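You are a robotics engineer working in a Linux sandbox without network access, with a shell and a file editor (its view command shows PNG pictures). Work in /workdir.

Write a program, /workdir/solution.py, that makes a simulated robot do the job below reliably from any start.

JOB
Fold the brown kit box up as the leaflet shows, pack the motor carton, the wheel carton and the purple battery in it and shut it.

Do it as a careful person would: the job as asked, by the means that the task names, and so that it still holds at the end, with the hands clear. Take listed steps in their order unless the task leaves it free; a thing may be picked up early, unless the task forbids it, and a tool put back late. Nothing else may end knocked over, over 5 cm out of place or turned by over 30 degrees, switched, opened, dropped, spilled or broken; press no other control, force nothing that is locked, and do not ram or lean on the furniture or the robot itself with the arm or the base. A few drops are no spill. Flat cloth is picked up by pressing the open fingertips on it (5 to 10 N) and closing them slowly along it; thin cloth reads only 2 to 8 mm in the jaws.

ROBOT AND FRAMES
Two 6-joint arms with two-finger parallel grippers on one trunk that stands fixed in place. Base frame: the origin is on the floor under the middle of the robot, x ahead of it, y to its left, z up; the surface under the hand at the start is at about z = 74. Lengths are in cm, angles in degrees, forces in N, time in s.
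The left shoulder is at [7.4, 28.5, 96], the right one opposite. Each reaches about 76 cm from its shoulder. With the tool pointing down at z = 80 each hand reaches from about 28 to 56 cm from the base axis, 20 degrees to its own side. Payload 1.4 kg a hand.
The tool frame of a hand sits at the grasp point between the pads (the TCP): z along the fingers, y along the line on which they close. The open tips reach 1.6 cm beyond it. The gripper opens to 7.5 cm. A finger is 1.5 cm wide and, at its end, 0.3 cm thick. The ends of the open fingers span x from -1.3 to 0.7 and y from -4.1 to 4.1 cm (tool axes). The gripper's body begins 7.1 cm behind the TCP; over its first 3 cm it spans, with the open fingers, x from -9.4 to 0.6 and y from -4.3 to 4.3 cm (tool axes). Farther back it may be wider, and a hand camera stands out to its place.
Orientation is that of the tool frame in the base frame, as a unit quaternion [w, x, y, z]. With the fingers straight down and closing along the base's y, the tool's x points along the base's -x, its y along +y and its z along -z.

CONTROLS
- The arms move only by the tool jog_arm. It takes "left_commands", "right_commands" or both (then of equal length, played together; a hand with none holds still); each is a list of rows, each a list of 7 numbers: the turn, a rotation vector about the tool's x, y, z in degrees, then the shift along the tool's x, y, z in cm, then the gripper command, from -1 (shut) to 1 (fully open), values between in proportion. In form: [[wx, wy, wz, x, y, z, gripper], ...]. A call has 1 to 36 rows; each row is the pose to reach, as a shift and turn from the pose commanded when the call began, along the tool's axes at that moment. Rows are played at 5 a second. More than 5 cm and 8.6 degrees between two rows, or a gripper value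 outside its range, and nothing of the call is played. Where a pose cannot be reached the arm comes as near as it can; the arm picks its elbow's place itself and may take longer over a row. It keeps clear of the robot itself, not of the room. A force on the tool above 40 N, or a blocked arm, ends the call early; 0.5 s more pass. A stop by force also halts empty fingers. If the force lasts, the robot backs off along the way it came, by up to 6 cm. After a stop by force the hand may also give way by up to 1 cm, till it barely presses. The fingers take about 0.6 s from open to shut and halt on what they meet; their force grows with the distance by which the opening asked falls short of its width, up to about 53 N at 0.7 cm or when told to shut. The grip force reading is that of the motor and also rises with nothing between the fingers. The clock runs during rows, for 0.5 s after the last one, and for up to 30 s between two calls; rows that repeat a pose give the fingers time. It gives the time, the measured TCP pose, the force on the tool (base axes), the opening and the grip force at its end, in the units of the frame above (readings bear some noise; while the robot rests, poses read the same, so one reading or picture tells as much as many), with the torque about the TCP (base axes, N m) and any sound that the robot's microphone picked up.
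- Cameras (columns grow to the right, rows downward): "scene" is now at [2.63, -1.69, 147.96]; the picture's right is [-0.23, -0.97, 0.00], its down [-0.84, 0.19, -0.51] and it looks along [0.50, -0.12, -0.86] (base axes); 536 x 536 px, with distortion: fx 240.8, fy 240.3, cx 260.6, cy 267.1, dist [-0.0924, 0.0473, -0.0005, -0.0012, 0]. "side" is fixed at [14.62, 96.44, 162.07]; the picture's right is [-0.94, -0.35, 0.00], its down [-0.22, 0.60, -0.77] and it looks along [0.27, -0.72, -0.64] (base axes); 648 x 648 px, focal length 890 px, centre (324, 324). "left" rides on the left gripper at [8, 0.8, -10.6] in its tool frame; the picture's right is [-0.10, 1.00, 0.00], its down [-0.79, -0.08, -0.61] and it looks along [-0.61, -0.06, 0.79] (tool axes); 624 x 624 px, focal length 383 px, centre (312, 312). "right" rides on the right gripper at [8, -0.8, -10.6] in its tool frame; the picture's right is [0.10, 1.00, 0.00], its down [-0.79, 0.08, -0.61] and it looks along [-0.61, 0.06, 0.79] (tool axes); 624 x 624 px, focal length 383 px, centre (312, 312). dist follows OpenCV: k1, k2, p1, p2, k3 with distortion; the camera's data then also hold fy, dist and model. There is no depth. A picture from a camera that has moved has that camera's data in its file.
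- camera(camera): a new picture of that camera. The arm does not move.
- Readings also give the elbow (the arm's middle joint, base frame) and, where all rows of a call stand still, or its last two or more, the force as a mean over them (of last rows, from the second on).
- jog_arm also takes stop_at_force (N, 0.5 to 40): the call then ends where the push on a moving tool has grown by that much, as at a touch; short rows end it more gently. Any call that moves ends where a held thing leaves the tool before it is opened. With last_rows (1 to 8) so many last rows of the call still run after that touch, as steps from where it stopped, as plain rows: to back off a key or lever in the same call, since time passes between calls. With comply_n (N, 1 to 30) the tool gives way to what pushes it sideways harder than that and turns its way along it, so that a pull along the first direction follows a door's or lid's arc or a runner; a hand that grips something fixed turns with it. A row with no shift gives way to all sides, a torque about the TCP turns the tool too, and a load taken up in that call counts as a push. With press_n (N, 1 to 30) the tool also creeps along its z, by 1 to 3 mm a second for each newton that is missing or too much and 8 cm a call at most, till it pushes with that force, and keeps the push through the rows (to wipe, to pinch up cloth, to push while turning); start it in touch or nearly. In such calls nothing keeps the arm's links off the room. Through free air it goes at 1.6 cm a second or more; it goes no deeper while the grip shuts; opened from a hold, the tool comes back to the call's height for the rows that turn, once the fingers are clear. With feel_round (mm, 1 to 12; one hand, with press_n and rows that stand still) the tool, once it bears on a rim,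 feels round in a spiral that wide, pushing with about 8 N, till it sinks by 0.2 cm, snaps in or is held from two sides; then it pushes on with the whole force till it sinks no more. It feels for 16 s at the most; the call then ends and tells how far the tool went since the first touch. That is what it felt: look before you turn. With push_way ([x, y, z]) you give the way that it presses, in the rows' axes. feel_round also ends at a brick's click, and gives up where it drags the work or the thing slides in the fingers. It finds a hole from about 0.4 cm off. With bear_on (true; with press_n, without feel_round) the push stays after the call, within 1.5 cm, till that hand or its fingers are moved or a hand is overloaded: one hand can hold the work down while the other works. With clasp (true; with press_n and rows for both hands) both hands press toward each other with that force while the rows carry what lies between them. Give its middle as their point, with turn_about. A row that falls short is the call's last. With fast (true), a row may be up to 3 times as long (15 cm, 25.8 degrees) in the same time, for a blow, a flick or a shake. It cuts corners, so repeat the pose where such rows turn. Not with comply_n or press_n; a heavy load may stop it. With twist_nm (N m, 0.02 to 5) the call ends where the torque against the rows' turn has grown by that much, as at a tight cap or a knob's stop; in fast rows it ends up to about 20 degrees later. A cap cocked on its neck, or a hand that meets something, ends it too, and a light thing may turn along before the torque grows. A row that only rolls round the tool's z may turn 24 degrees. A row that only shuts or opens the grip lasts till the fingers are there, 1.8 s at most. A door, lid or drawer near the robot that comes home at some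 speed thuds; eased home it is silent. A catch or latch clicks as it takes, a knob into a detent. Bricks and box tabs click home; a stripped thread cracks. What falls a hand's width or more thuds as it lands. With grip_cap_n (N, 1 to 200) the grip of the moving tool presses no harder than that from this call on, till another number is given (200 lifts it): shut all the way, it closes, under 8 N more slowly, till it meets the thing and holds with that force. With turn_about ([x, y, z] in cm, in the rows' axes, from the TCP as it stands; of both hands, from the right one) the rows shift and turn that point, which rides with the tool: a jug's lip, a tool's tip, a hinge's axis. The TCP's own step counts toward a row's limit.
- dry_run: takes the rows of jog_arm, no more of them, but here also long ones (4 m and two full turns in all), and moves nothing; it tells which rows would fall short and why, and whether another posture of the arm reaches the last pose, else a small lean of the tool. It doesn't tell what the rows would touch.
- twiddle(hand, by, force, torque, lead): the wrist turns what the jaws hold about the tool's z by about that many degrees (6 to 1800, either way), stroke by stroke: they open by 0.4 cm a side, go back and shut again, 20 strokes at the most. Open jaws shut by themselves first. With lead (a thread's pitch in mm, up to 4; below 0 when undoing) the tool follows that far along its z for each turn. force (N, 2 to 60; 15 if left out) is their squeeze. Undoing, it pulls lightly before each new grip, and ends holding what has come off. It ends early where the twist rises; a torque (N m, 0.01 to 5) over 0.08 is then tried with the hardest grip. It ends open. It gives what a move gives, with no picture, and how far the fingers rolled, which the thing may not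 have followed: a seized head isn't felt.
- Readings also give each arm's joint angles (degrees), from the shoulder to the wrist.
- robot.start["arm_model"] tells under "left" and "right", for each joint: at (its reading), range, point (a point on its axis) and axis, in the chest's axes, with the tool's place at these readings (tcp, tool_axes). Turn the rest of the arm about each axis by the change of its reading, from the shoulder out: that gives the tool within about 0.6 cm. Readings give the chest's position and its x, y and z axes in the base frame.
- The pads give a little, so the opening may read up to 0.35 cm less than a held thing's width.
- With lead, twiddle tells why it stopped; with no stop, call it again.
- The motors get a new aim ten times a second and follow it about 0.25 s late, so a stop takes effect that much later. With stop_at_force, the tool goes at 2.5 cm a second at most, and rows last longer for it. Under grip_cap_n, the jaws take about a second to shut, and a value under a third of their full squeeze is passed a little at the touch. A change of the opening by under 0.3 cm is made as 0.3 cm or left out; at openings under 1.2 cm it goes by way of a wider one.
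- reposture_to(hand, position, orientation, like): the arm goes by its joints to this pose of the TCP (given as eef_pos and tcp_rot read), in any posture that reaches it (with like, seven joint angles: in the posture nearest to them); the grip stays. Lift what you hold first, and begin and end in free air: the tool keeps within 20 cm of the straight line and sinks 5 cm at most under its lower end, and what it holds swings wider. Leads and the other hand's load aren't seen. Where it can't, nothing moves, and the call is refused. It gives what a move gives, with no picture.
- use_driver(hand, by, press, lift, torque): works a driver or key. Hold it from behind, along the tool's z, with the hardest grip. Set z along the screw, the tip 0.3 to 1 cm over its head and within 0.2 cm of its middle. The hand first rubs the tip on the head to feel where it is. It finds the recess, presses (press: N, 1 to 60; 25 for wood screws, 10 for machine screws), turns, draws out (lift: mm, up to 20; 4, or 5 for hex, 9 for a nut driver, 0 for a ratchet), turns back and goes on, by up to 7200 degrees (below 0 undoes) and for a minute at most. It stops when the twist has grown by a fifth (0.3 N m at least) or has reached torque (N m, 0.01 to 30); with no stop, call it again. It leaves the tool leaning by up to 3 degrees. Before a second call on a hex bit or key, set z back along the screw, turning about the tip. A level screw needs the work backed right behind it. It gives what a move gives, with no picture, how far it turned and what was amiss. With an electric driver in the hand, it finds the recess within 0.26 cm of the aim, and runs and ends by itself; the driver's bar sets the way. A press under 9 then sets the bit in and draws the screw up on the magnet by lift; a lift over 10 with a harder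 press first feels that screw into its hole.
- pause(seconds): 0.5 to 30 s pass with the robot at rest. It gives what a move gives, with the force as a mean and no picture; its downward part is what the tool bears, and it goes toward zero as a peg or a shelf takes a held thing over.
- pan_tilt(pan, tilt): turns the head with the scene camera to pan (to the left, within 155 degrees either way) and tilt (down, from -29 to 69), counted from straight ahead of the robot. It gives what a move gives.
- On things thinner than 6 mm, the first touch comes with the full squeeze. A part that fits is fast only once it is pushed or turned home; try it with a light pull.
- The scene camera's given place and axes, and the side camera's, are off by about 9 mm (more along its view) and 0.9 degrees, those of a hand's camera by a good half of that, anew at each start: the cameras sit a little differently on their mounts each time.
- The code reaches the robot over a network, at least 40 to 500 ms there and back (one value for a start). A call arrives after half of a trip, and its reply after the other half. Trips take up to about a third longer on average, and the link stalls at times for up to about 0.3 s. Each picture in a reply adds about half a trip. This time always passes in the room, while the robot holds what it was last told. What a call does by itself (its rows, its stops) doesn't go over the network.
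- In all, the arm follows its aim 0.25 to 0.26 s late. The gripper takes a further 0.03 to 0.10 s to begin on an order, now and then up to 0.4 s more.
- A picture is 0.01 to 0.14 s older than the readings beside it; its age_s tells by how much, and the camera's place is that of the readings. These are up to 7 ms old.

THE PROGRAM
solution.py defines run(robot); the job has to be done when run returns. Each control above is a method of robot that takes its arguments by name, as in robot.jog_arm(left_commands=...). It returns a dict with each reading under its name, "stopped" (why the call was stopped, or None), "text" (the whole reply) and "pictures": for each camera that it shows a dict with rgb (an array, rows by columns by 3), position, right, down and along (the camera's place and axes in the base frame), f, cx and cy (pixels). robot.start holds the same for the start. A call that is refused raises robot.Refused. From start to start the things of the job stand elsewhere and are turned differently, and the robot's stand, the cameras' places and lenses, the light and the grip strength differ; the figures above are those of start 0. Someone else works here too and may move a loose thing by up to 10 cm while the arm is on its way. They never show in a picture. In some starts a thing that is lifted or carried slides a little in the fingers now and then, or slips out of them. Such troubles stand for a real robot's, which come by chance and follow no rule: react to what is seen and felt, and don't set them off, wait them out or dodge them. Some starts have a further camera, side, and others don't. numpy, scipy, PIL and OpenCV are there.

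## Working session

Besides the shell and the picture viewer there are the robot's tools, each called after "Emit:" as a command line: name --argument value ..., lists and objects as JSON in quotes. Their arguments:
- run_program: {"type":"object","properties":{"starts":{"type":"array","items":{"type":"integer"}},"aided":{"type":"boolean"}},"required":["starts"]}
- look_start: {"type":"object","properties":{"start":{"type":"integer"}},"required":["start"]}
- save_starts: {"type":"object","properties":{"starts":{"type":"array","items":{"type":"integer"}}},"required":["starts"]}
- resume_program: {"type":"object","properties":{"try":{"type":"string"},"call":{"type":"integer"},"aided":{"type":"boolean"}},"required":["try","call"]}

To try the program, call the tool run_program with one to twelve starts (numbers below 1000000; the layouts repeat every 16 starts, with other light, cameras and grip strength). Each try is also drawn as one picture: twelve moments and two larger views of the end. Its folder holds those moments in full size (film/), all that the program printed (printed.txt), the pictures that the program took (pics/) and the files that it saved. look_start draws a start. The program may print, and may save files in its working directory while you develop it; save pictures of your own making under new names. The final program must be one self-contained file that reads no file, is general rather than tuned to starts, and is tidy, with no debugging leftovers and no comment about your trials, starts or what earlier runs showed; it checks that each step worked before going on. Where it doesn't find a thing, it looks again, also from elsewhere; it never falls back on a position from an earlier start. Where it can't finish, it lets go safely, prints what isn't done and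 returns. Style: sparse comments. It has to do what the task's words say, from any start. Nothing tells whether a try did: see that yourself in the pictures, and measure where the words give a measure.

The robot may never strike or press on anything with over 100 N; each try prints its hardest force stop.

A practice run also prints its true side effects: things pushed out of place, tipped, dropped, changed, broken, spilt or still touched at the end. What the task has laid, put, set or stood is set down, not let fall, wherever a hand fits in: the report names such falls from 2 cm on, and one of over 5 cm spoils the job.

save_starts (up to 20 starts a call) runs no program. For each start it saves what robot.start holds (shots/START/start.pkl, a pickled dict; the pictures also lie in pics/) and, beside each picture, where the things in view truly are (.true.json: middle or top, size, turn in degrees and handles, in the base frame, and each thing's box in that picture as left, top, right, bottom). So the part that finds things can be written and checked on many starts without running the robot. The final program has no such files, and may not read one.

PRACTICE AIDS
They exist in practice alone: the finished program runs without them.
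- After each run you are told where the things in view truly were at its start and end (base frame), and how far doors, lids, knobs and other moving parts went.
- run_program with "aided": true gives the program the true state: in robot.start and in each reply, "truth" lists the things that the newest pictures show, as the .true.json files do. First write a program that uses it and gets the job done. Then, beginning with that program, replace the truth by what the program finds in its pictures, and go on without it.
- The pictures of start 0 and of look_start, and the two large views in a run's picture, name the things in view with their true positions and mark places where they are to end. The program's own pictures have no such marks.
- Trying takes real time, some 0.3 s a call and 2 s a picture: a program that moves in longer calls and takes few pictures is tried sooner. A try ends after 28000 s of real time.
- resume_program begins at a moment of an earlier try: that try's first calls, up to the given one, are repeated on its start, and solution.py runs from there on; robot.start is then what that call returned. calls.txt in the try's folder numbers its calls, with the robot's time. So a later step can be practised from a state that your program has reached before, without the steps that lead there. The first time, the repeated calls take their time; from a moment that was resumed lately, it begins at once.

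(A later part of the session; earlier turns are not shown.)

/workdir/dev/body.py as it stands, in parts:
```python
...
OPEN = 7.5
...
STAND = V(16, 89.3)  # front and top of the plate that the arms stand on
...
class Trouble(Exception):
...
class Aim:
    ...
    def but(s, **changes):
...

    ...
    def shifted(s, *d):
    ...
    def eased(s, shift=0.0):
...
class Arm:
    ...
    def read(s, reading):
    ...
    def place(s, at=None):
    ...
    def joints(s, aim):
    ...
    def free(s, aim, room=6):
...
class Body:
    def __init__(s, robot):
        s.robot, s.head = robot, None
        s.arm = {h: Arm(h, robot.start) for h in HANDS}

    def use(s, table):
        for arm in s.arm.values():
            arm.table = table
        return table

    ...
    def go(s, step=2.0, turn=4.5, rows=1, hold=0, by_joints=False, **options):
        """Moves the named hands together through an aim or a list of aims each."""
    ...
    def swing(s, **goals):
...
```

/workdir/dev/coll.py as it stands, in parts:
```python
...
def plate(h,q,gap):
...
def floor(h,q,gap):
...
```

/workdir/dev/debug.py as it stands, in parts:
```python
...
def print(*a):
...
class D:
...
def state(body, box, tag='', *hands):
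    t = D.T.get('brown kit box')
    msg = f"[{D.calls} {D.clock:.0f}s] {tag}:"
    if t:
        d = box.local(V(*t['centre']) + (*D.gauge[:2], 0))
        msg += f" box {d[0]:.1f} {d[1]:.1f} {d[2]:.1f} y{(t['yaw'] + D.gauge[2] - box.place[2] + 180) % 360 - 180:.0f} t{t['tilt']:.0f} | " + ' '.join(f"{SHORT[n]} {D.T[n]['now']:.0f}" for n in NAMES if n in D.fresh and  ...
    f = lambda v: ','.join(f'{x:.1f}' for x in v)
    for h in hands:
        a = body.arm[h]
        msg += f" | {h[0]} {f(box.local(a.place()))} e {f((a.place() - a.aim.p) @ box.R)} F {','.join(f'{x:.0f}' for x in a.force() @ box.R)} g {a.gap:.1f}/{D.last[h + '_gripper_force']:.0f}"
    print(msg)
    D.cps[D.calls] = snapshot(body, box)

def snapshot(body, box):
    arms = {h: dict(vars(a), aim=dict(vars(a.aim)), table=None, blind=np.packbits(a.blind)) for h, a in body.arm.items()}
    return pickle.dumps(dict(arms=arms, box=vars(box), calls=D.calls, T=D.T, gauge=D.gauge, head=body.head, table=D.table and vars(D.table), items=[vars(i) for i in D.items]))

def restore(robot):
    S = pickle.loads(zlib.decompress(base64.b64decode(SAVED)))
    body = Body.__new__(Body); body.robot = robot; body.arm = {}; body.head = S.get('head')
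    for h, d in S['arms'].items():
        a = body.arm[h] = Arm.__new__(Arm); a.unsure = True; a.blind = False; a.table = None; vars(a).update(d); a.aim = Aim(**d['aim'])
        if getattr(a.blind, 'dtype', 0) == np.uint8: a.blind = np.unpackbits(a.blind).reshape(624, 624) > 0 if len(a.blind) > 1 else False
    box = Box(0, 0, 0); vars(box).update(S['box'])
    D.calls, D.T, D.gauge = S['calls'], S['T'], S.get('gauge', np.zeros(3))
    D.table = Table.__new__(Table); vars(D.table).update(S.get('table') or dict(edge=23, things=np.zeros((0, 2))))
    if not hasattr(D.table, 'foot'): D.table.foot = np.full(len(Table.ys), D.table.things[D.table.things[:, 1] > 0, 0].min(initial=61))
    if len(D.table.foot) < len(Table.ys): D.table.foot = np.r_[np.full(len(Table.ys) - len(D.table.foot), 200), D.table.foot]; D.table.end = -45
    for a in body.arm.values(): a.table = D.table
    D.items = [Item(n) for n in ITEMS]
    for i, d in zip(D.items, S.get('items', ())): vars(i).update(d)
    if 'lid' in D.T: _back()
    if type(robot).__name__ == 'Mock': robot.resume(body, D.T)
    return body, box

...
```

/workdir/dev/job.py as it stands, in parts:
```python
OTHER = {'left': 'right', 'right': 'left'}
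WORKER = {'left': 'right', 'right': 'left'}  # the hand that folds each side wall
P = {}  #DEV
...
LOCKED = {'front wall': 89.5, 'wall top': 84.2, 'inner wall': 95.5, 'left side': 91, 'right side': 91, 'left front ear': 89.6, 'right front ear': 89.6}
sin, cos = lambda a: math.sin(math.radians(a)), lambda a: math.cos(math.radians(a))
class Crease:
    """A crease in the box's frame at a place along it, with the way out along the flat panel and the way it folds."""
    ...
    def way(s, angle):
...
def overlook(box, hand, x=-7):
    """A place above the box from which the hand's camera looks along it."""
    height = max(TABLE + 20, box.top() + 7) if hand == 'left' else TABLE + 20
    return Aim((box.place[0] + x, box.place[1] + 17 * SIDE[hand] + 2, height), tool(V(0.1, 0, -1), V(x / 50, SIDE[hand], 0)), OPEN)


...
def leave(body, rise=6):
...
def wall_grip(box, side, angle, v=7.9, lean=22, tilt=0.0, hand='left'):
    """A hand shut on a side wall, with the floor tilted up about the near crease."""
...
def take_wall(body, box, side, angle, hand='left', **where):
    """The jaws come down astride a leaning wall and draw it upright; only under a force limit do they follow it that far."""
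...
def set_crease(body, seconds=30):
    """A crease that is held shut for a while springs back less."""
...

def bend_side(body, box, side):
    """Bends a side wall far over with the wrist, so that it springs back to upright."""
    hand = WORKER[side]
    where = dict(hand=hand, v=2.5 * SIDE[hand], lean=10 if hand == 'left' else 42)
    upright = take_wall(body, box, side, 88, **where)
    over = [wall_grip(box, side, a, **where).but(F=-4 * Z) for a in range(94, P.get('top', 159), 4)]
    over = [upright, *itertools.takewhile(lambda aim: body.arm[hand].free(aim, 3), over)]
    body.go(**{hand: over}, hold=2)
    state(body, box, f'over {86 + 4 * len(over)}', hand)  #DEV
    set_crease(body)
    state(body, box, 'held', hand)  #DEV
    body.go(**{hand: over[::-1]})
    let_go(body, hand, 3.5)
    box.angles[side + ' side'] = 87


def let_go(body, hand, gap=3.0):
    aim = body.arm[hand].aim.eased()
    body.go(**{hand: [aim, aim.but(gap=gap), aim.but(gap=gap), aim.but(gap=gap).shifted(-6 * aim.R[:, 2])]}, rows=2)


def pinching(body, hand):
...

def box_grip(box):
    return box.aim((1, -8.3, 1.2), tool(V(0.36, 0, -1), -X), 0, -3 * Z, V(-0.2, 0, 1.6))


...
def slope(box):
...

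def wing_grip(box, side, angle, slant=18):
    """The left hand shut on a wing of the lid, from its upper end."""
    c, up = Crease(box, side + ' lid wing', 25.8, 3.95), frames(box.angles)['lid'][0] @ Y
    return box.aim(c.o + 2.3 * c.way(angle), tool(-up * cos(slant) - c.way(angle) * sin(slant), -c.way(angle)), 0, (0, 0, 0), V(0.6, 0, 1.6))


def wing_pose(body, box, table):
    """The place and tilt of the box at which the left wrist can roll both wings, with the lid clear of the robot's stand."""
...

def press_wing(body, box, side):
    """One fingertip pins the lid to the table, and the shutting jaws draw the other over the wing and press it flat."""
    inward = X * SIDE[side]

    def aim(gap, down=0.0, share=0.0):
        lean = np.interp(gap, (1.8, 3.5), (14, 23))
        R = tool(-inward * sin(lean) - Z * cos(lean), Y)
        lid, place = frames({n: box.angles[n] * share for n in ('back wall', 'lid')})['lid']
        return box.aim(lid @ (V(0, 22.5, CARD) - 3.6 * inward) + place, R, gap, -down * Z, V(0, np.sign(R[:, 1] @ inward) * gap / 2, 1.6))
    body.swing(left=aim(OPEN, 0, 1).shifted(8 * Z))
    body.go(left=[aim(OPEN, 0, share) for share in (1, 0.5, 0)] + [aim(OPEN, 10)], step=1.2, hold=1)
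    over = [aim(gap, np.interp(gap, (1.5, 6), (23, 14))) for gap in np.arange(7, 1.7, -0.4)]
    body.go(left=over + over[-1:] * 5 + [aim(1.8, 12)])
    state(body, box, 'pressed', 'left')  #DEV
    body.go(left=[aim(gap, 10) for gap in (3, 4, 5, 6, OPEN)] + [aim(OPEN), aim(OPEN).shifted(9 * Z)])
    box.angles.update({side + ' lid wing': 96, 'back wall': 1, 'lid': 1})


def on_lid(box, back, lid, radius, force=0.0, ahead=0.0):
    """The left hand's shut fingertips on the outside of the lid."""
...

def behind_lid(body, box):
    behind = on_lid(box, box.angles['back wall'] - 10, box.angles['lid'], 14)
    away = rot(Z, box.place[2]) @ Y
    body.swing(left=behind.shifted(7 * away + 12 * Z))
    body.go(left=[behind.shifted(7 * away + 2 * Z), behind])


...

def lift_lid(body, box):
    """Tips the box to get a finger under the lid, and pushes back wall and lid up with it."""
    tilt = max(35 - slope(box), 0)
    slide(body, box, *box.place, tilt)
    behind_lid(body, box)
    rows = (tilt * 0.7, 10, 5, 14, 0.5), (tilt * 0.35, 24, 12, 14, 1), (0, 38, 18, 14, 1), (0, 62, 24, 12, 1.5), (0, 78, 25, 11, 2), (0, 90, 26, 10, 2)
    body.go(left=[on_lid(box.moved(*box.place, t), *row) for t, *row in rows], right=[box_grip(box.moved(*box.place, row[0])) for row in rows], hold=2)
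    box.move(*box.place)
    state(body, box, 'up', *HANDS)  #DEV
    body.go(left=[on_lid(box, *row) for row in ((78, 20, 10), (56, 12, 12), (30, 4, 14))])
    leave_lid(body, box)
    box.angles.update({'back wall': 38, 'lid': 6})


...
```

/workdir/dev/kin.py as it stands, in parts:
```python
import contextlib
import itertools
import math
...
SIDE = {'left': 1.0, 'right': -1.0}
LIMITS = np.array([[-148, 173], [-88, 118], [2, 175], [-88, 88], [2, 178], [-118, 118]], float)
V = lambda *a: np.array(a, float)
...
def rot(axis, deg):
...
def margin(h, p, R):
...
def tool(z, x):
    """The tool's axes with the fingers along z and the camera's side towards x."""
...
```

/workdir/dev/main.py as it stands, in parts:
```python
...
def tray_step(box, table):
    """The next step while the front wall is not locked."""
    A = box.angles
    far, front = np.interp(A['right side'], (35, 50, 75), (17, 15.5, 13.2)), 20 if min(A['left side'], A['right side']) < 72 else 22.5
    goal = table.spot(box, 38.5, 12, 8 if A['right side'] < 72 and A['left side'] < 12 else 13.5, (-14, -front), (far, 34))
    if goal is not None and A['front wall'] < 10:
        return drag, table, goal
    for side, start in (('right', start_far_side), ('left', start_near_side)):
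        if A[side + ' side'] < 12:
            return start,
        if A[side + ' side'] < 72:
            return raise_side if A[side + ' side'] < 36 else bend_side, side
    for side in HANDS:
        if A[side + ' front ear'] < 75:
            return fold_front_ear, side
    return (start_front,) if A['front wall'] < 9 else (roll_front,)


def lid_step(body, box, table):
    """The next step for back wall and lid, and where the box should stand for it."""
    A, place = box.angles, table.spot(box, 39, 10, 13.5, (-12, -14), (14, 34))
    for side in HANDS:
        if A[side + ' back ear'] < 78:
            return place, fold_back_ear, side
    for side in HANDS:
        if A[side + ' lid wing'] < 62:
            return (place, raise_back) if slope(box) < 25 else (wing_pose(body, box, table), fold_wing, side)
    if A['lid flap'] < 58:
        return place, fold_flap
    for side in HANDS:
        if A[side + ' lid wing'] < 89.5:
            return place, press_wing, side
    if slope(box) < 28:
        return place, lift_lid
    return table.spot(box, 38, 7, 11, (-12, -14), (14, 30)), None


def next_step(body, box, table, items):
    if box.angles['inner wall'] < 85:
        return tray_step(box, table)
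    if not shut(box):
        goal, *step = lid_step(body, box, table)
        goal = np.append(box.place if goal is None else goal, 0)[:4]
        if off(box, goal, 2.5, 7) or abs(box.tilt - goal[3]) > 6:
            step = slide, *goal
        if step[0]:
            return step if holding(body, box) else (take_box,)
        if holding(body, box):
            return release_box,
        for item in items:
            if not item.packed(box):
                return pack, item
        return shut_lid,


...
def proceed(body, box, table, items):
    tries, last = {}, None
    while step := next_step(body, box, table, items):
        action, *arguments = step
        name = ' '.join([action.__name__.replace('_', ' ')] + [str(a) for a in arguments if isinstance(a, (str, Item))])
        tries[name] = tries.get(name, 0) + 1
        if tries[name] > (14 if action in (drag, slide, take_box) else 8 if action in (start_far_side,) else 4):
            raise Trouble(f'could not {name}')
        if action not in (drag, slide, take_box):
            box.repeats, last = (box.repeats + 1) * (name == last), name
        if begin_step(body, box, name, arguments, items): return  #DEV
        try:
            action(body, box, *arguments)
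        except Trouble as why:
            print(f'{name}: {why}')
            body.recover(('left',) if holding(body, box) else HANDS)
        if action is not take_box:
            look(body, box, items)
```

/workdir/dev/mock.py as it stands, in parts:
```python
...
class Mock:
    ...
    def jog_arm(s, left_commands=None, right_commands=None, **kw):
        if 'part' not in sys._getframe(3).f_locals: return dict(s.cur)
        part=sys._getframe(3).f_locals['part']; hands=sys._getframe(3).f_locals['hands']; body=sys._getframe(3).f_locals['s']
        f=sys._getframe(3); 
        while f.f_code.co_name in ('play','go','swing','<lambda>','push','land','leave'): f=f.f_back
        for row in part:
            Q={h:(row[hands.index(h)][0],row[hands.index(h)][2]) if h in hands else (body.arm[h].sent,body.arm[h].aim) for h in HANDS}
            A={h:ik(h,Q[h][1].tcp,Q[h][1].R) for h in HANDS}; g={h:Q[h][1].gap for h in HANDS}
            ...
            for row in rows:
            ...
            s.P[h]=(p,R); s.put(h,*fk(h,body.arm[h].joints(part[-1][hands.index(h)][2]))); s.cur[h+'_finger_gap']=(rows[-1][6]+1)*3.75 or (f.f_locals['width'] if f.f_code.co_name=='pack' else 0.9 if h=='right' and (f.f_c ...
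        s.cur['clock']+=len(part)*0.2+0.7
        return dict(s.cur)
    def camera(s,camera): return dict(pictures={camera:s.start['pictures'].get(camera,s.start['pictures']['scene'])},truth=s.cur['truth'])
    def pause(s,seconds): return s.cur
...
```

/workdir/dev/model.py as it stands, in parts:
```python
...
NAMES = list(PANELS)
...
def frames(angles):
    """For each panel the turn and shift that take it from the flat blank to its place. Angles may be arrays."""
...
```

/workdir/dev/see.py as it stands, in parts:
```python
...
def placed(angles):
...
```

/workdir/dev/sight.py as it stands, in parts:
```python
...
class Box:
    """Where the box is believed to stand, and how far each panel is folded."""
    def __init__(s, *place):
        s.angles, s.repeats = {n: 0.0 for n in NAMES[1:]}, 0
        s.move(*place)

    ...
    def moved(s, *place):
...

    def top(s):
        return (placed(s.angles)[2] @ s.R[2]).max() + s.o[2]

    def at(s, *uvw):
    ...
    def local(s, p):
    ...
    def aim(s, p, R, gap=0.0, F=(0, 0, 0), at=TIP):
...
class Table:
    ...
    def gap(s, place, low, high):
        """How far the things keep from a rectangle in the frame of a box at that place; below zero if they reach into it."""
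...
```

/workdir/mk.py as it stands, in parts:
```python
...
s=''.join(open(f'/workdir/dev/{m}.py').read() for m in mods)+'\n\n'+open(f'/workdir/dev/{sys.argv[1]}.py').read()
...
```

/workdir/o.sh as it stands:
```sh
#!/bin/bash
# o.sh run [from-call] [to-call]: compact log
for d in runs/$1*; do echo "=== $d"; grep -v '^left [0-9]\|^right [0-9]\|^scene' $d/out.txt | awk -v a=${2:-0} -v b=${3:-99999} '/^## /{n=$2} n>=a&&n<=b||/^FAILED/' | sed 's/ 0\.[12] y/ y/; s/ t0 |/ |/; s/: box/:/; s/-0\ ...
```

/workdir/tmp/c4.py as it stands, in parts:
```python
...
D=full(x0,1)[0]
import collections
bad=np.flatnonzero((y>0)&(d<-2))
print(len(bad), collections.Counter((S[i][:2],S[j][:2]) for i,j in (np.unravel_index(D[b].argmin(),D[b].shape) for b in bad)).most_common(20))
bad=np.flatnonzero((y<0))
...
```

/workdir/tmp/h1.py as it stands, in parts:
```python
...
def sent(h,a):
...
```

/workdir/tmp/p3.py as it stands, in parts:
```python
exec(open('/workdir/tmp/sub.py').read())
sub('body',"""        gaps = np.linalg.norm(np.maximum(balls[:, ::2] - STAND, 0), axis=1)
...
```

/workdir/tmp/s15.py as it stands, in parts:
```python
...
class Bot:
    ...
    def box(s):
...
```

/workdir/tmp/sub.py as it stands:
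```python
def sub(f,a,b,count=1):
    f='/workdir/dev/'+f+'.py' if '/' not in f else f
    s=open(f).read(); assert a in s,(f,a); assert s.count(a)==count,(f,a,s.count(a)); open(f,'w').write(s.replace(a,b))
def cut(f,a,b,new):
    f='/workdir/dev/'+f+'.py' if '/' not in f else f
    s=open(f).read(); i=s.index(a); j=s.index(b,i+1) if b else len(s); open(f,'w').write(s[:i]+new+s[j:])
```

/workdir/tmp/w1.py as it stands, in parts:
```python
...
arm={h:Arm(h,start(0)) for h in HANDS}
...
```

```bash
cd /workdir && cat > tmp/p4.py <<'E'
exec(open('/workdir/tmp/sub.py').read())
cut('job','def wing_grip','def press_wing','''def wing_grip(box, side, angle, flip, slant):
    """The left hand shut on a wing of the lid from its upper end, with the camera towards the crease or flipped."""
    c, up = Crease(box, side + ' lid wing', 26, 3.95), frames(box.angles)['lid'][0] @ Y
    R = tool(-up * cos(slant) - c.way(angle) * sin(slant), -flip * c.way(angle))
    return box.aim(c.o + 2.3 * c.way(angle), R, 0, (0, 0, 0), V(0.6 * flip, 0, 1.6))


def wing_roll(arm, box, side, top=124):
    """The merit of the best roll of a wing that is in reach, the open jaws about the wing, and the grips along the way."""
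    now, best = box.angles[side + ' lid wing'], (0, None, [])
    for slant, flip, skip in itertools.product((14, 4), (1, -1), (0, 15, 30)):
        around = wing_grip(box, side, now, flip, slant).but(R=wing_grip(box, side, now + skip, flip, slant).R, gap=5)
        if top - skip / 3 > best[0] + 3 and arm.free(around, 4) and arm.free(around.shifted(-5 * around.R[:, 2]), 4):
            angles = np.linspace(now + skip, top, 12)
            grips = list(itertools.takewhile(lambda grip: arm.free(grip, 4), (wing_grip(box, side, a, flip, slant) for a in angles)))
            if grips and angles[len(grips) - 1] - skip / 3 > best[0]:
                best = angles[len(grips) - 1] - skip / 3, around, grips
    return best


def wing_place(body, box, table, side):
    """The place and tilt of the box at which the left wrist can roll that wing; None if it stands about as well."""
    merit = lambda b: wing_roll(body.arm['left'], b, side)[0] - abs(b.place[2]) / 4
    places = [box.moved(*p, max(38 - slope(box), 0)) for p in itertools.product(range(34, 44, 2), (5, 8, 11), (0, 9, 18, 27))]
    places = [b for b in places if table.gap(b.place, (-11, -12), (11, 10)) > 0 and b.place[0] > table.edge + 9 and b.at(-12.7, 25, 0)[0] > STAND[0] + 2]
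    if not places:
        raise Trouble('there is no room to turn the box')
    best = max(places, key=merit)
    print('wing place', side, best.place, merit(best), merit(box))  #DEV
    return V(*best.place, best.tilt) if merit(best) > merit(box) + 12 else None


def fold_wing(body, box, side):
    """Shuts the left hand on a wing and rolls the wrist."""
    _, around, grips = wing_roll(body.arm['left'], box, side)
    if not grips:
        raise Trouble(f'the {side} wing is out of reach')
    body.swing(left=around.shifted(-5 * around.R[:, 2]))
    body.go(left=around, step=1.2)
    body.go(left=grips[0], hold=3, grip_cap_n=50)
    body.go(left=grips[0], grip_cap_n=200)
    state(body, box, f'pinched {around.R[:, 0] @ box.R[:, 0] * SIDE[side]:.1f} {len(grips)}', 'left')  #DEV
    if not pinching(body, 'left'):
        raise Trouble(f'the {side} wing was missed')
    body.go(left=grips, hold=2)
    set_crease(body, 15)
    state(body, box, 'wing', 'left')  #DEV
    body.go(left=grips[::-1][:6])
    let_go(body, 'left', 4)
    box.angles[side + ' lid wing'] = 68


''')
sub('main',"""        if A[side + ' lid wing'] < 62:
            return (place, raise_back) if slope(box) < 25 else (wing_pose(body, box, table), fold_wing, side)""","""        if A[side + ' lid wing'] < 50:
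            return (place, raise_back) if slope(box) < 25 else (wing_place(body, box, table, side), fold_wing, side)""")
sub('job',"""    upright = take_wall(body, box, side, 88, **where)
    over = [wall_grip(box, side, a, **where).but(F=-4 * Z) for a in range(94, P.get('top', 159), 4)]""","""    body.swing(**{OTHER[hand]: overlook(box, OTHER[hand]).shifted(0, -9 * SIDE[hand], 0)})
    upright = take_wall(body, box, side, 88, **where)
    over = [wall_grip(box, side, a, **where).but(F=-4 * Z) for a in range(94, 155, 4)]""")
E
python3 tmp/p4.py; ./mk.py e54; for n in 0 1 2 3 4 5 6 7 8 9 10 11 12 13 14 15; do echo "== $n"; python3 dev/mock.py $n | cut -c1-150; grep 'wing place\|over 1' tmp/out.txt | cut -c1-60 | tr '\n' ';'; echo; done 2>&1 | sed 's/arms.sent.plate.table.joint.endlag.items//' > tmp/m.txt; grep -v near tmp/m.txt | cut -c1-330
```

```text
== 0
mock ok 727
[33 86s] over 154: box 9.0 -7.2 0.1 y3 t0 |  | l 7.2,2.4,1.4;[75 188s] over 146: box 8.0 -7.2 0.1 y3 t0 |  | r -7.3,-2.4,;wing place left [36.  5.  0.] 124.0 124.0;wing place right [38.  5. 18.] 119.5 0.0;wing place right [38.  5. 18.] 119.5 119.5;
== 1
mock ok 767
[33 87s] over 154: box 11.0 4.7 0.1 y6 t0 |  | l 7.2,2.4,1.4;[75 188s] over 146: box 9.0 5.2 0.1 y6 t0 |  | r -7.3,-2.4,1;wing place left [38.  5.  0.] 124.0 124.0;wing place right [38.  5. 18.] 119.5 0.0;wing place right [38.  5. 18.] 119.5 119.5;
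== 2
mock ok 743
[33 87s] over 150: box 10.7 0.5 0.1 y1 t0 |  | l 7.3,2.4,1.6;[75 188s] over 142: box 9.2 0.5 0.1 y1 t0 |  | r -7.4,-2.4,1;wing place left [36. 11.  0.] 124.0 124.0;wing place right [42. 11. 27.] 117.25 0.0;wing place right [42. 11. 27.] 117.25 117.25;
== 3
mock ok 678
[27 66s] over 154: box 0.0 0.0 0.1 y0 t0 |  | l 7.2,2.4,1.4 ;[63 148s] over 146: box 0.0 0.0 0.1 y0 t0 |  | r -7.3,-2.4,1;wing place left [34.  5.  0.] 124.0 123.0;wing place right [38.  5. 18.] 119.5 -1.0;wing place right [38.  5. 18.] 119.5 119.5;
== 4
mock ok 717
[33 85s] over 154: box -3.0 -1.6 0.1 y-9 t0 |  | l 7.2,2.4,1;[69 167s] over 154: box -3.0 -1.6 0.1 y-9 t0 |  | r -7.1,-2.;wing place left [34.  5.  0.] 124.0 124.0;wing place right [36.  5.  9.] 110.47727272727273 0.0;wing place right [36.  5.  9.] 110.47727272727273 110.477272;
== 5
mock ok 725
[33 88s] over 154: box 13.0 -3.1 0.1 y26 t0 |  | l 7.2,2.4,1;[75 189s] over 138: box 8.5 -3.0 0.1 y26 t0 |  | r -7.5,-2.4;wing place left [40.  5.  0.] 124.0 124.0;wing place right [40.  5. 18.] 119.5 0.0;wing place right [40.  5. 18.] 119.5 119.5;
== 6
mock ok 750
[33 87s] over 154: box 9.7 -0.7 0.1 y9 t0 |  | l 7.2,2.4,1.4;[75 188s] over 138: box 6.2 -0.7 0.1 y9 t0 |  | r -7.5,-2.4,;wing place left [38.  5.  0.] 124.0 124.0;wing place right [38.  5. 18.] 119.5 0.0;wing place right [38.  5. 18.] 119.5 119.5;
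== 7
mock ok 707
[33 86s] over 154: box 1.9 -5.0 0.1 y-10 t0 |  | l 7.2,2.4,1;[69 168s] over 150: box 1.9 -5.0 0.1 y-10 t0 |  | r -7.2,-2.;wing place left [34.  5.  0.] 124.0 124.0;wing place right [38.  5. 18.] 119.5 0.0;wing place right [38.  5. 18.] 119.5 119.5;
== 8
['lift lid: the left hand cannot reach [ 34.6  38.7 102.4]\n', 'lift lid: the left hand cannot reach [ 34.6  38.7 102.4]\n', 'lift lid: the left hand 
[39 103s] over 142: box 0.8 -2.1 0.1 y4 t0 |  | l 7.5,2.4,1.;[81 204s] over 150: box -1.2 -2.1 0.1 y4 t0 |  | r -7.2,-2.4;wing place left [34.  5.  0.] 124.0 124.0;wing place right [36.  5.  9.] 110.47727272727273 0.0;wing place right [36.  5.  9.] 110.47727272727273 110.477272;
== 9
['fold wing right: the right wing is out of reach\n', 'fold wing right: the right wing is out of reach\n', 'fold wing right: the right wing is out of 
[39 105s] over 146: box -3.5 1.7 0.1 y15 t0 |  | l 7.4,2.4,1;[75 187s] over 154: box -3.5 1.7 0.1 y15 t0 |  | r -7.1,-2.4;wing place left [34. 11.  0.] 124.0 124.0;wing place right [34. 11.  0.] 0.0 0.0;wing place right [34. 11.  0.] 0.0 0.0;wing place right [34. 11.  0.] 0.0 0.0;wing place right [34. 11.  0.] 0.0 0.0;wing place
== 10
mock ok 698
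[33 85s] over 154: box 0.1 -4.5 0.1 y-8 t0 |  | l 7.2,2.4,1.;[69 167s] over 150: box 0.1 -4.5 0.1 y-8 t0 |  | r -7.2,-2.4;wing place left [34.  5.  0.] 124.0 124.0;wing place right [38.  5. 18.] 119.5 0.0;wing place right [38.  5. 18.] 119.5 119.5;
== 11
mock ok 708
[33 85s] over 154: box 0.2 -6.8 0.1 y9 t0 |  | l 7.2,2.4,1.4;[69 166s] over 150: box 0.2 -6.8 0.1 y9 t0 |  | r -7.2,-2.4,;wing place left [34.  5.  0.] 124.0 124.0;wing place right [38.  5. 18.] 119.5 0.0;wing place right [38.  5. 18.] 119.5 119.5;
== 12
mock ok 702
[33 87s] over 154: box -2.7 0.5 0.1 y23 t0 |  | l 7.2,2.4,1.;[69 169s] over 150: box -2.7 0.5 0.1 y23 t0 |  | r -7.2,-2.4;wing place left [34.  5.  0.] 124.0 124.0;wing place right [38.  5. 18.] 119.5 0.0;wing place right [38.  5. 18.] 119.5 119.5;
== 13
mock ok 724
[33 86s] over 146: box -3.8 -0.9 0.1 y12 t0 |  | l 7.4,2.4,1;[75 187s] over 150: box -7.3 -0.9 0.1 y12 t0 |  | r -7.2,-2.;wing place left [34.  5.  0.] 124.0 124.0;wing place right [36.  5.  9.] 110.47727272727273 0.0;wing place right [36.  5.  9.] 110.47727272727273 110.477272;
== 14
mock ok 744
[33 88s] over 154: box 11.0 8.8 0.1 y25 t0 |  | l 7.2,2.4,1.;[75 190s] over 138: box 7.0 8.9 0.1 y25 t0 |  | r -7.5,-2.4,;wing place left [40.  5.  0.] 124.0 124.0;wing place right [40.  5. 18.] 119.5 0.0;wing place right [40.  5. 18.] 119.5 119.5;
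== 15
mock ok 771
[52 150s] over 154: box 5.0 -3.5 0.1 y144 t0 |  | l 7.2,2.4,;[88 231s] over 142: box 5.0 -3.5 0.1 y144 t0 |  | r -7.4,-2.;wing place left [36.  5.  0.] 124.0 123.0;wing place right [38.  5. 18.] 119.5 -1.0;wing place right [38.  5. 18.] 119.5 119.5;
```

```bash
cd /workdir && grep -A14 '== [2689]$' tmp/m.txt | grep 'near\|==' | cut -c1-140; cat > tmp/w3.py <<'E'
exec(open('/workdir/tmp/w1.py').read().split('for side in')[0])
import coll
for lean,v in ((42,-2.5),(47,-2.5),(42,-5),(36,-5)):
  print(lean,v)
  for x,y in ((36,12),(38.5,12),(42,12),(42,15),(42,8)):
    line=[]
    for yaw in (-15,-10,-5,0,5):
        b=Box(x,y,yaw)
        g=list(itertools.takewhile(lambda a: arm['right'].margin(wall_grip(b,'left',a,v=v,lean=lean,hand='right'))>3,range(90,171,2)))
        a=wall_grip(b,'left',min(g[-1],154),v=v,lean=lean,hand='right'); q=arm['right'].joints(a)
        line.append(f"{g[-1]}/{coll.floor('right',q,0):.1f}/{np.minimum(q-LIMITS[:,0],LIMITS[:,1]-q).argmin()+1}")
    print('  ',x,y,' '.join(line))
E
python3 tmp/w3.py
```

```text
== 2
  near start far side/home:1041:  [ 1.8  1.7  4.5 10.6  6.  -1.3 30.4]
== 3
== 4
  near drag/drag:1072:  [12.6 12.6  0.6 12.6 11.8 -1.9 10.6]
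  near drag/drag:1073:  [21.4 21.7  0.5  5.6 43.8 -7.6 11.6]
  near bend side right/bend_side:1189:right  [11.8 12.5 -0.   1.6  7.8 -7.5 16.7]
  near bend side right/bend_side:1193:right  [11.8 12.5 -0.   1.6  7.8 -2.2 16.7]
  near bend side left/bend_side:1189:left  [23.5 23.6  6.9  0.1 12.3 -3.2  5.2]
  near bend side left/bend_side:1193:left  [23.5 23.8  6.4  0.1 12.3 -1.7  5.2]
== 6
== 7
== 8
  near drag/drag:1072:  [12.1 12.   0.5 12.6 11.9 -1.9 13.7]
  near drag/drag:1073:  [20.7 20.7 -1.   5.2 35.8 -7.8 16.6]
  near drag/drag:1076:  [21.3 21.   0.3  5.2 35.8 -1.7 17.6]
  near start far side/start_far_side:1113:  [  4.3   4.2   0.5   4.   20.6 -10.8  27.1]
  near start far side/start_far_side:1116:  [  5.8   0.2   1.    4.   30.2 -10.8  34.5]
  near start far side/start_far_side:1121:  [  3.7  -1.5   1.    4.   30.2 -10.8  34.5]
  near start far side/start_far_side:1124:  [ 7.6  7.3  0.6  5.  23.4 -1.7 34.5]
  near bend side right/bend_side:1189:right  [11.7 12.5  0.2  4.  21.7 -6.9 20.4]
  near bend side right/bend_side:1193:right  [11.7 12.6  0.2  4.  21.7 -2.1 20.4]
  near start near side/start_near_side:1212:  [14.4 14.8  0.2  5.8 40.4 -9.4 22. ]
  near start near side/start_near_side:1214:  [  4.    9.3  -0.2   5.8  40.3 -14.7  22. ]
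  near start near side/start_near_side:1216:  [  4.    9.3  -0.2   5.8  40.3 -14.7  22. ]
  near start near side/start_near_side:1217:  [10.2 10.8 -0.   5.8 42.2 -1.1 21.9]
== 9
  near drag/drag:1072:  [12.2 12.4  0.3 12.6 10.9 -1.9 10.3]
  near drag/drag:1073:  [21.1 21.3 -0.1  4.3 40.1 -7.9 11.3]
  near drag/drag:1076:  [21.2 21.1  0.9  5.6 44.1 -1.7 11.3]
  near start far side/start_far_side:1113:  [  6.2   6.3   0.5   4.   16.5 -12.7  19.6]
  near start far side/start_far_side:1121:  [  5.8   0.3   1.2   4.   23.7 -12.7  25.3]
  near start far side/start_far_side:1124:  [ 6.   5.   0.7  4.6 16.3 -1.6 25.3]
  near bend side right/bend_side:1189:right  [11.  11.6  0.1  3.3 17.1 -7.5 17.2]
  near bend side right/bend_side:1193:right  [11.  11.6  0.1  3.3 17.1 -2.1 17.2]
  near start near side/start_near_side:1212:  [13.  13.6  0.2  5.8 34.2 -9.7 13.5]
  near start near side/start_near_side:1214:  [  4.    9.9  -0.1   5.8  34.2 -15.2  13.5]
  near start near side/start_near_side:1216:  [  4.    9.9  -0.1   5.8  35.2 -15.2  13.5]
  near start near side/start_near_side:1217:  [10.3 11.   0.   5.8 35.2 -1.1 13.5]
  near raise side left/raise_side:1144:left  [ 7.8  8.2  0.8  2.7 19.7 -6.  12.4]
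42 -2.5
   36 12 170/0.1/5 170/0.1/5 166/0.1/5 158/0.1/5 150/0.5/4
   38.5 12 170/0.1/5 170/0.1/5 160/0.1/5 152/0.3/4 144/1.1/4
   42 12 170/0.1/5 160/0.1/5 150/0.5/4 142/1.3/4 136/1.8/4
   42 15 170/0.1/5 158/0.1/5 146/0.9/5 138/1.6/4 132/2.1/4
   42 8 170/0.1/5 160/0.1/5 152/0.3/4 144/1.1/4 138/1.6/4
47 -2.5
   36 12 170/-0.4/5 170/-0.4/5 170/-0.4/5 166/-0.4/5 156/-0.4/4
   38.5 12 170/-0.4/5 170/-0.4/5 170/-0.4/5 158/-0.4/5 150/-0.1/4
   42 12 170/-0.4/5 170/-0.4/5 158/-0.4/5 148/0.1/4 140/0.7/4
   42 15 170/-0.4/5 170/-0.4/5 158/-0.4/5 146/0.2/5 138/0.8/4
   42 8 170/-0.4/5 170/-0.4/5 158/-0.4/5 150/-0.1/4 142/0.5/4
42 -5
   36 12 170/0.1/5 170/0.1/5 166/0.1/5 158/0.1/4 150/0.5/4
   38.5 12 170/0.1/5 170/0.1/5 160/0.1/5 152/0.3/4 144/1.1/4
   42 12 170/0.1/5 162/0.1/5 152/0.3/4 144/1.1/4 136/1.8/4
   42 15 170/0.1/5 160/0.1/5 150/0.5/4 140/1.5/4 134/2.0/4
   42 8 170/0.1/5 160/0.1/5 152/0.3/4 144/1.1/4 138/1.6/4
36 -5
   36 12 170/0.7/5 166/0.7/5 158/0.7/4 150/1.2/4 144/1.9/4
   38.5 12 170/0.7/5 160/0.7/5 152/1.0/4 146/1.7/4 138/2.6/4
   42 12 160/0.7/5 152/1.0/4 144/1.9/4 138/2.6/4 132/3.2/4
   42 15 160/0.7/5 148/1.5/4 140/2.4/4 134/3.0/4 128/3.6/4
   42 8 160/0.7/5 152/1.0/4 146/1.7/4 140/2.4/4 134/3.0/4
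```

```bash
cd /workdir && cat > tmp/p5.py <<'E'
exec(open('/workdir/tmp/sub.py').read())
cut('job','def bend_side','def let_go','''def bend_side(body, box, side, top=154):
    """Bends a side wall far over with the wrist, so that it springs back to upright. The box is turned as the wrist needs it."""
    hand = WORKER[side]
    arm, where = body.arm[hand], dict(hand=hand, v=2.5 * SIDE[hand], lean=10 if hand == 'left' else 41)

    def roll(change):
        b = box.moved(*(box.place + change))
        grips = (wall_grip(b, side, a, **where).but(F=-4 * Z) for a in range(top - 68, top + 1, 4))
        fits = not change.any() or arm.table.gap(b.place, (-14, -19), (10, 34)) > 0 and b.place[0] > arm.table.edge + 7
        return list(itertools.takewhile(lambda grip: arm.free(grip, 3), grips)) if fits else []
    changes = [V(x, 0, yaw) for x, yaw in itertools.product((0, -2, 2, 4), (0, -4, -8, -12, -16, 5))]
    over = max(map(roll, sorted(changes, key=lambda c: abs(c) @ (1, 0, 0.4))), key=len)
    body.swing(**{OTHER[hand]: overlook(box, OTHER[hand]).shifted(0, -9 * SIDE[hand], 0)})
    upright = take_wall(body, box, side, 88, **where)
    body.go(**{hand: [upright, *over]}, hold=2)
    state(body, box, f'over {82 + 4 * len(over)}', hand)  #DEV
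    set_crease(body)
    state(body, box, 'held', hand)  #DEV
    body.go(**{hand: [*over[::-1], upright]})
    let_go(body, hand, 3.5)
    box.angles[side + ' side'] = 87


''')
sub('job',"""    places = [box.moved(*p, max(38 - slope(box), 0)) for p in itertools.product(range(34, 44, 2), (5, 8, 11), (0, 9, 18, 27))]
    places = [b for b in places if table.gap(b.place, (-11, -12), (11, 10)) > 0 and b.place[0] > table.edge + 9 and b.at(-12.7, 25, 0)[0] > STAND[0] + 2]
""","""    places = [box.moved(*p, max(38 - slope(box), 0)) for p in itertools.product(range(34, 44, 2), (5, 8, 11), (0, 9, 18))]
    places = [b for b in places if table.gap(b.place, (-10, -10), (10, 10)) > 0 and b.place[0] > table.edge + 9 and b.outline()[:, 0].min() > STAND[0] + 1.5]
""")
sub('sight',"""    def top(s):
        return (placed(s.angles)[2] @ s.R[2]).max() + s.o[2]
""","""    def outline(s):
        return placed(s.angles)[2] @ s.R.T + s.o
""")
sub('job',"box.top() + 7","box.outline()[:, 2].max() + 7")
cut('job','def behind_lid','def lift_lid','''def round_lid(box, aim):
    """The left hand drawn back from the lid, and from there raised upright above it."""
    back = aim.eased(rot(Z, box.place[2]) @ V(0, 7, 2))
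    return back, back.shifted(10 * Z).but(R=tool(V(0.2, -0.4, -1), -X))


def behind_lid(body, box):
    behind = on_lid(box, box.angles['back wall'] - 10, box.angles['lid'], 14)
    back, above = round_lid(box, behind)
    body.swing(left=above)
    body.go(left=[back, behind])


def leave_lid(body, box):
    body.go(left=list(round_lid(box, body.arm['left'].aim)))


''')
E
python3 tmp/p5.py; cat > mocks.sh <<'E'
#!/bin/bash
for n in ${@:-0 1 2 3 4 5 6 7 8 9 10 11 12 13 14 15}; do echo -n "== $n "; python3 dev/mock.py $n | cut -c1-150; grep -o 'wing place.*\]\|over 1..' tmp/out.txt | uniq | tr '\n' ';'; echo; done 2>&1 | sed 's/arms.sent.plate.table.joint.endlag.items//' > tmp/m.txt; grep -v '  near' tmp/m.txt | cut -c1-230
E
chmod +x mocks.sh; ./mk.py e54; ./mocks.sh
```

```text
== 0 mock ok 729
over 154;wing place left [36.  5.  0.];wing place right [36.  5. 18.];
== 1 mock ok 768
over 154;wing place left [38.  5.  0.];wing place right [38.  5. 18.];
== 2 mock ok 744
over 154;wing place left [36.  8.  0.];wing place right [36.  5. 18.];
== 3 mock ok 680
over 154;wing place left [34.  5.  0.];wing place right [34.  5. 18.];
== 4 mock ok 718
over 154;wing place left [34.  5.  0.];wing place right [34.  5. 18.];
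== 5 mock ok 728
over 154;wing place left [40.  5.  0.];wing place right [40.  5. 18.];
== 6 mock ok 753
over 154;wing place left [38.  5.  0.];wing place right [38.  5. 18.];
== 7 mock ok 708
over 154;wing place left [34.  5.  0.];wing place right [34.  5. 18.];
== 8 mock ok 774
over 154;wing place left [34.  5.  0.];wing place right [34.  5. 18.];
== 9 mock ok 739
over 154;wing place left [34.  8.  0.];wing place right [34.  5. 18.];
== 10 mock ok 699
over 154;wing place left [34.  5.  0.];wing place right [34.  5. 18.];
== 11 mock ok 709
over 154;wing place left [34.  5.  0.];wing place right [34.  5. 18.];
== 12 mock ok 703
over 154;wing place left [34.  5.  0.];wing place right [34.  5. 18.];
== 13 mock ok 728
over 154;wing place left [34.  5.  0.];wing place right [34.  5. 18.];
== 14 mock ok 747
over 154;wing place left [40.  5.  0.];wing place right [40.  5. 18.];
== 15 mock ok 773
over 154;wing place left [36.  5.  0.];wing place right [36.  5. 18.];
```

```bash
cd /workdir && cat > dev/e59.py <<'E'
P.update(aided=1)
def exp(body, box):
    shut = box.aim((0, -8.3, 0.5), tool(V(0.04, 0, -1), -X), 0, V(0, 0, -2), V(-0.2, 0, 1.6))
    high = shut.eased(2.8 * Z)
    body.swing(right=high.shifted(6 * Z).but(gap=4))
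    for cap in (8, 14):
        body.go(right=high.but(gap=3), step=1.2)
        body.go(right=high, hold=5, grip_cap_n=cap)
        state(body, box, 'closed', 'right')
        body.go(right=[shut.but(F=-10 * Z), shut.but(F=-20 * Z)], hold=2)
        state(body, box, 'slid', 'right')
        body.go(right=[shut.eased(), shut.eased().but(gap=3)], rows=2, grip_cap_n=200)
        state(body, box, 'open', 'right')
    top = box.aim((0, -8.2, 5.2), tool(V(0.04, 0, -1), -X), 0, V(0, 0, 0), V(-0.2, 0, 1.6))
    body.go(right=[top.shifted(2 * Z).but(gap=3), top.shifted(2 * Z)], hold=2)
    for f in (8, 16):
        body.go(right=[top, top.but(F=-f * Z)], hold=2)
        state(body, box, 'top', 'right')
    body.go(right=[top, top.shifted(3 * Z)])
    state(body, box, 'free', 'right')
E
./mk.py e59 110_start3 246
```

```text
resume 110_start3 246
```

Emit:
resume_program --try "110_start3" --call 246 --aided true

```text
start 3: the program ran to its end; ended at 582 s after 13 calls; force stops 0; side effects: none; picture: runs/115_start3/film.png
truly, at the start (base frame, cm): brown kit box middle [38.3, 10.3, 74.1], turned 4.0 degrees; motor carton middle [39.7, -20.1, 75.9], turned 8.0 degrees; brown kit box inside top [38.3, 10.5, 74.3], turned 4.0 degrees; wheel carton middle [40.4, -27.6, 75.6], turned 8.0 degrees; purple battery middle [41.2, -35.0, 75.2], turned 3.0 degrees; brown kit box left front ear middle [27.5, -1.6, 74.1], turned to -0.0 degrees (shut 90.0, open 0.0); brown kit box left side middle [26.8, 9.6, 74.1], turned to 0.0 degrees (shut 90.0, open 0.0); blue parts tray middle [40.4, -27.6, 74.6], turned 6.0 degrees; brown kit box front wall middle [39.0, -0.7, 74.1], turned to -0.0 degrees (shut 90.0, open 0.0); brown kit box wall top middle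 [39.1, -3.5, 74.1], turned to -0.0 degrees (shut 90.0, open 0.0); brown kit box inner wall middle [39.3, -6.1, 74.1], turned to 0.0 degrees (shut 90.0, open 0.0); brown kit box left back ear middle [26.1, 20.6, 74.1], turned to 0.0 degrees (shut 90.0, open 0.0); brown kit box back wall middle [37.6, 21.4, 74.1], turned to -0.0 degrees (shut 90.0, open 0.0); brown kit box right front ear middle [50.5, -0.2, 74.1], turned to -0.0 degrees (shut 90.0, open 0.0); brown kit box right side middle [49.8, 11.1, 74.1], turned to 0.0 degrees (shut 90.0, open 0.0); brown kit box left lid wing middle [26.4, 31.6, 74.1], turned to 0.0 degrees (shut 90.0, open 0.0)
truly, at the end (base frame, cm): brown kit box middle [39.2, 9.9, 74.1], turned 4.0 degrees; motor carton middle [39.7, -20.1, 75.9], turned 8.0 degrees; brown kit box inside top [39.2, 10.1, 74.3], turned 4.0 degrees; wheel carton middle [40.4, -27.6, 75.6], turned 8.0 degrees; purple battery middle [41.2, -35.0, 75.2], turned 3.0 degrees; brown kit box wall top middle [39.8, 1.6, 79.0], turned to 77.7 degrees (shut 90.0, open 0.0); brown kit box inner wall middle [39.8, 2.0, 76.7], turned to 101.2 degrees (shut 90.0, open 0.0); brown kit box front wall middle [39.9, 1.3, 76.6], turned to 89.5 degrees (shut 90.0, open 0.0); brown kit box right front ear middle [46.1, 2.1, 76.6], turned to 89.6 degrees (shut 90.0, open 0.0); brown kit box left front ear middle [33.6, 1.1, 76.6], turned to 89.6 degrees (shut 90.0, open 0.0); brown kit box right side middle [48.4, 10.7, 76.6], turned to 88.7 degrees (shut 90.0, open 0.0); brown kit box left side middle [30.0, 9.2, 76.6], turned to 88.7 degrees (shut 90.0, open 0.0); brown kit box left back ear middle [29.0, 20.2, 76.5], turned to -2.6 degrees (shut 90.0, open 0.0); brown kit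 box back wall middle [38.3, 21.0, 74.2], turned to 0.5 degrees (shut 90.0, open 0.0); brown kit box left lid wing middle [27.0, 31.0, 74.2], turned to 1.1 degrees (shut 90.0, open 0.0); brown kit box right back ear middle [47.5, 21.6, 76.5], turned to -0.2 degrees (shut 90.0, open 0.0)
truly, parts that move: brown kit box left front ear turns from 90 (shut) to 0 (open) degrees: -0 at the start, -14.6 to 168.7 on the way, 89.6 at the end; brown kit box left side turns from 90 (shut) to 0 (open) degrees: 0 at the start, 0 to 143.3 on the way, 88.7 at the end; brown kit box front wall turns from 90 (shut) to 0 (open) degrees: -0 at the start, -0.1 to 93.1 on the way, 89.5 at the end; brown kit box wall top turns from 90 (shut) to 0 (open) degrees: -0 at the start, -0 to 82.8 on the way, 77.7 at the end; brown kit box inner wall turns from 90 (shut) to 0 (open) degrees: 0 at the start, 0 to 133.5 on the way, 101.2 at the end; brown kit box left back ear turns from 90 (shut) to 0 (open) degrees: 0 at the start, -14.8 to 0.2 on the way, -2.6 at the end; brown kit box back wall turns from 90 (shut) to 0 (open) degrees: -0 at the start, -0.2 to 14.7 on the way, 0.5 at the end; brown kit box right front ear turns from 90 (shut) to 0 (open) degrees: -0 at the start, -24.6 to 172 on the way, 89.6 at the end
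```

```bash
cd /workdir && ./o.sh 115 | cut -c1-200
```

```text
=== runs/115_start3
[249 554s] closed: -0.2 0.2 y-0 | WT 76 IW 104 LBE -3 | r -0.3,-8.3,2.9 e -0.3,0,-0.4 F -0,-1,1 g 0.9/21
   !! 250 heard: click, click
[250 556s] slid: -0.2 0.2 y-0 | IW 100 LBE -3 | r -0.5,-8.3,2.5 e -0.5,0,2.0 F 1,1,-26 g 0.9/21
[251 560s] open: -0.2 0.3 y-0 | WT 79 IW 100 LBE -3 | r -0.6,-8.8,0.1 e -0.6,-0.5,-0.4 F 0,0,-1 g 3.0/0
[253 564s] closed: -0.2 0.1 y-0 | WT 79 IW 102 LBE -3 | r 0.1,-8.2,3.5 e 0.1,0.1,0.2 F 0,0,-3 g 0.9/29
[254 567s] slid: -0.2 0.2 y-0 | WT 79 IW 102 LBE -3 | r 0,-8.3,2.9 e 0,0,2.4 F 0,1,-29 g 0.9/29
[255 570s] open: -0.2 0.1 y-1 | WT 78 IW 101 LBE -3 | r -0.4,-8.7,0.1 e -0.4,-0.4,-0.4 F 0,0,-1 g 3.0/0
[257 576s] top: -0.2 0.1 y-1 | WT 78 IW 101 LBE -3 | r -0.2,-8.4,5.0 e -0.2,-0.2,-0.2 F -0,-0,-9 g 0/40
[258 579s] top: -0.2 0.1 y-1 | WT 78 IW 101 LBE -3 | r -0.1,-8.3,5.0 e -0.1,-0.1,-0.2 F -0,-0,-17 g 0/40
[259 582s] free: -0.2 0.1 y-1 | WT 78 IW 101 LBE -3 | r 0.3,-8.1,8.2 e 0.3,0.1,0 F -0,-0,-2 g 0/40
```

```bash
cd /workdir && cat > tmp/p6.py <<'E'
exec(open('/workdir/tmp/sub.py').read())
cut('job',"    shut = box.aim((0, -8.3, 0.5)","def box_grip","""    body.go(right=astride(box, 0.5, 2.8).shifted(0.9 * box.R @ Y).but(F=-4 * Z), rows=3, hold=2)
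    state(body, box, 'low', 'right')  #DEV
    seat_tabs(body, box, 0.5)
    leave(body)


def astride(box, height, gap=0.0):
    return box.aim((0, -8.3, height), tool(V(0.04, 0, -1), -X), gap, V(0, 0, 0), V(-0.2, 0, 1.6))


def seat_tabs(body, box, height):
    \"\"\"Squeezes the doubled wall and strokes it downward with a light grip, till both tabs have clicked.\"\"\"
    arm = body.arm['right']
    for _ in range(3):
        body.go(right=astride(box, height), rows=4, hold=3, grip_cap_n=200)
        state(body, box, 'shut', 'right')  #DEV
        body.go(right=astride(box, 0.5).but(F=-14 * Z), hold=4, grip_cap_n=7)
        state(body, box, 'seat', 'right')  #DEV
        if body.clicks >= 2 or arm.gap < 0.5:
            break
        if arm.gap < 1.3:
            height = 3.2
            body.go(right=[astride(box, 0.5), astride(box, 0.5, 1.8), astride(box, height, 1.8)], rows=2, grip_cap_n=200)
    height = box.local(arm.place())[2]
    body.go(right=[astride(box, height), astride(box, height, OPEN), astride(box, 11, OPEN)], rows=3, grip_cap_n=200)
    box.angles.update(LOCKED)


def lock_front(body, box):
    body.swing(right=astride(box, 9, 4))
    body.go(right=astride(box, 3.2, 3), step=1.2)
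    seat_tabs(body, box, 3.2)


""")
sub('body',"        s.robot, s.head = robot, None\n","        s.robot, s.head, s.clicks = robot, None, 0\n")
sub('body',"""        for arm in s.arm.values():
            if arm.name + '_eef_pos' in reply:""","""        s.clicks += sum(line.count('click') for line in reply['text'].splitlines() if line.startswith('heard'))
        for arm in s.arm.values():
            if arm.name + '_eef_pos' in reply:""")
sub('debug',"body.head = S.get('head')","body.head = S.get('head'); body.clicks = S.get('clicks', 0)")
sub('debug',"gauge=D.gauge, head=body.head","gauge=D.gauge, clicks=body.clicks, head=body.head")
sub('debug',"    box = Box(0, 0, 0); vars(box).update(S['box'])","    box = Box(0, 0, 0); vars(box).update(S['box']); box.tries = collections.Counter(box.tries)")
sub('kin',"import contextlib\n","import collections\nimport contextlib\n")
sub('sight',"s.angles, s.repeats = {n: 0.0 for n in NAMES[1:]}, 0","s.angles, s.tries = {n: 0.0 for n in NAMES[1:]}, collections.Counter()")
sub('main',"""        if A[side + ' side'] < 72:
""","""        if A[side + ' side'] < 86 - 3 * box.tries['bend side ' + side] and A[side + ' front ear'] < 45:
""")
sub('main',"""        return tray_step(box, table)
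""","""        return tray_step(box, table)
    if body.clicks < 2 and box.tries['lock front'] < 2 and not box.tries['take box']:
        return lock_front,
""")
sub('main',"""    tries, last = {}, None
""","")
sub('main',"""        tries[name] = tries.get(name, 0) + 1
        if tries[name] > (14""","""        box.tries[name] += 1
        if box.tries[name] > (14""")
sub('main',"""        if action not in (drag, slide, take_box):
            box.repeats, last = (box.repeats + 1) * (name == last), name
""","")
sub('mock',"        s.cur['clock']+=len(part)*0.2+0.7\n","        s.cur['clock']+=len(part)*0.2+0.7\n        if f.f_code.co_name=='seat_tabs': body.clicks=2\n")
sub('mock',"return dict(pictures={camera","return dict(text='',pictures={camera")
sub('debug',"    D.cps[D.calls] = snapshot(body, box)\n    print(f'## ","    box.tries[name] -= 1; D.cps[D.calls] = snapshot(body, box); box.tries[name] += 1\n    print(f'## ")
E
python3 tmp/p6.py; ./mk.py e54; ./mocks.sh 11 9
```

```text
== 11 mock ok 709
over 154;wing place left [34.  5.  0.];wing place right [34.  5. 18.];
== 9 mock ok 739
over 154;wing place left [34.  8.  0.];wing place right [34.  5. 18.];
```

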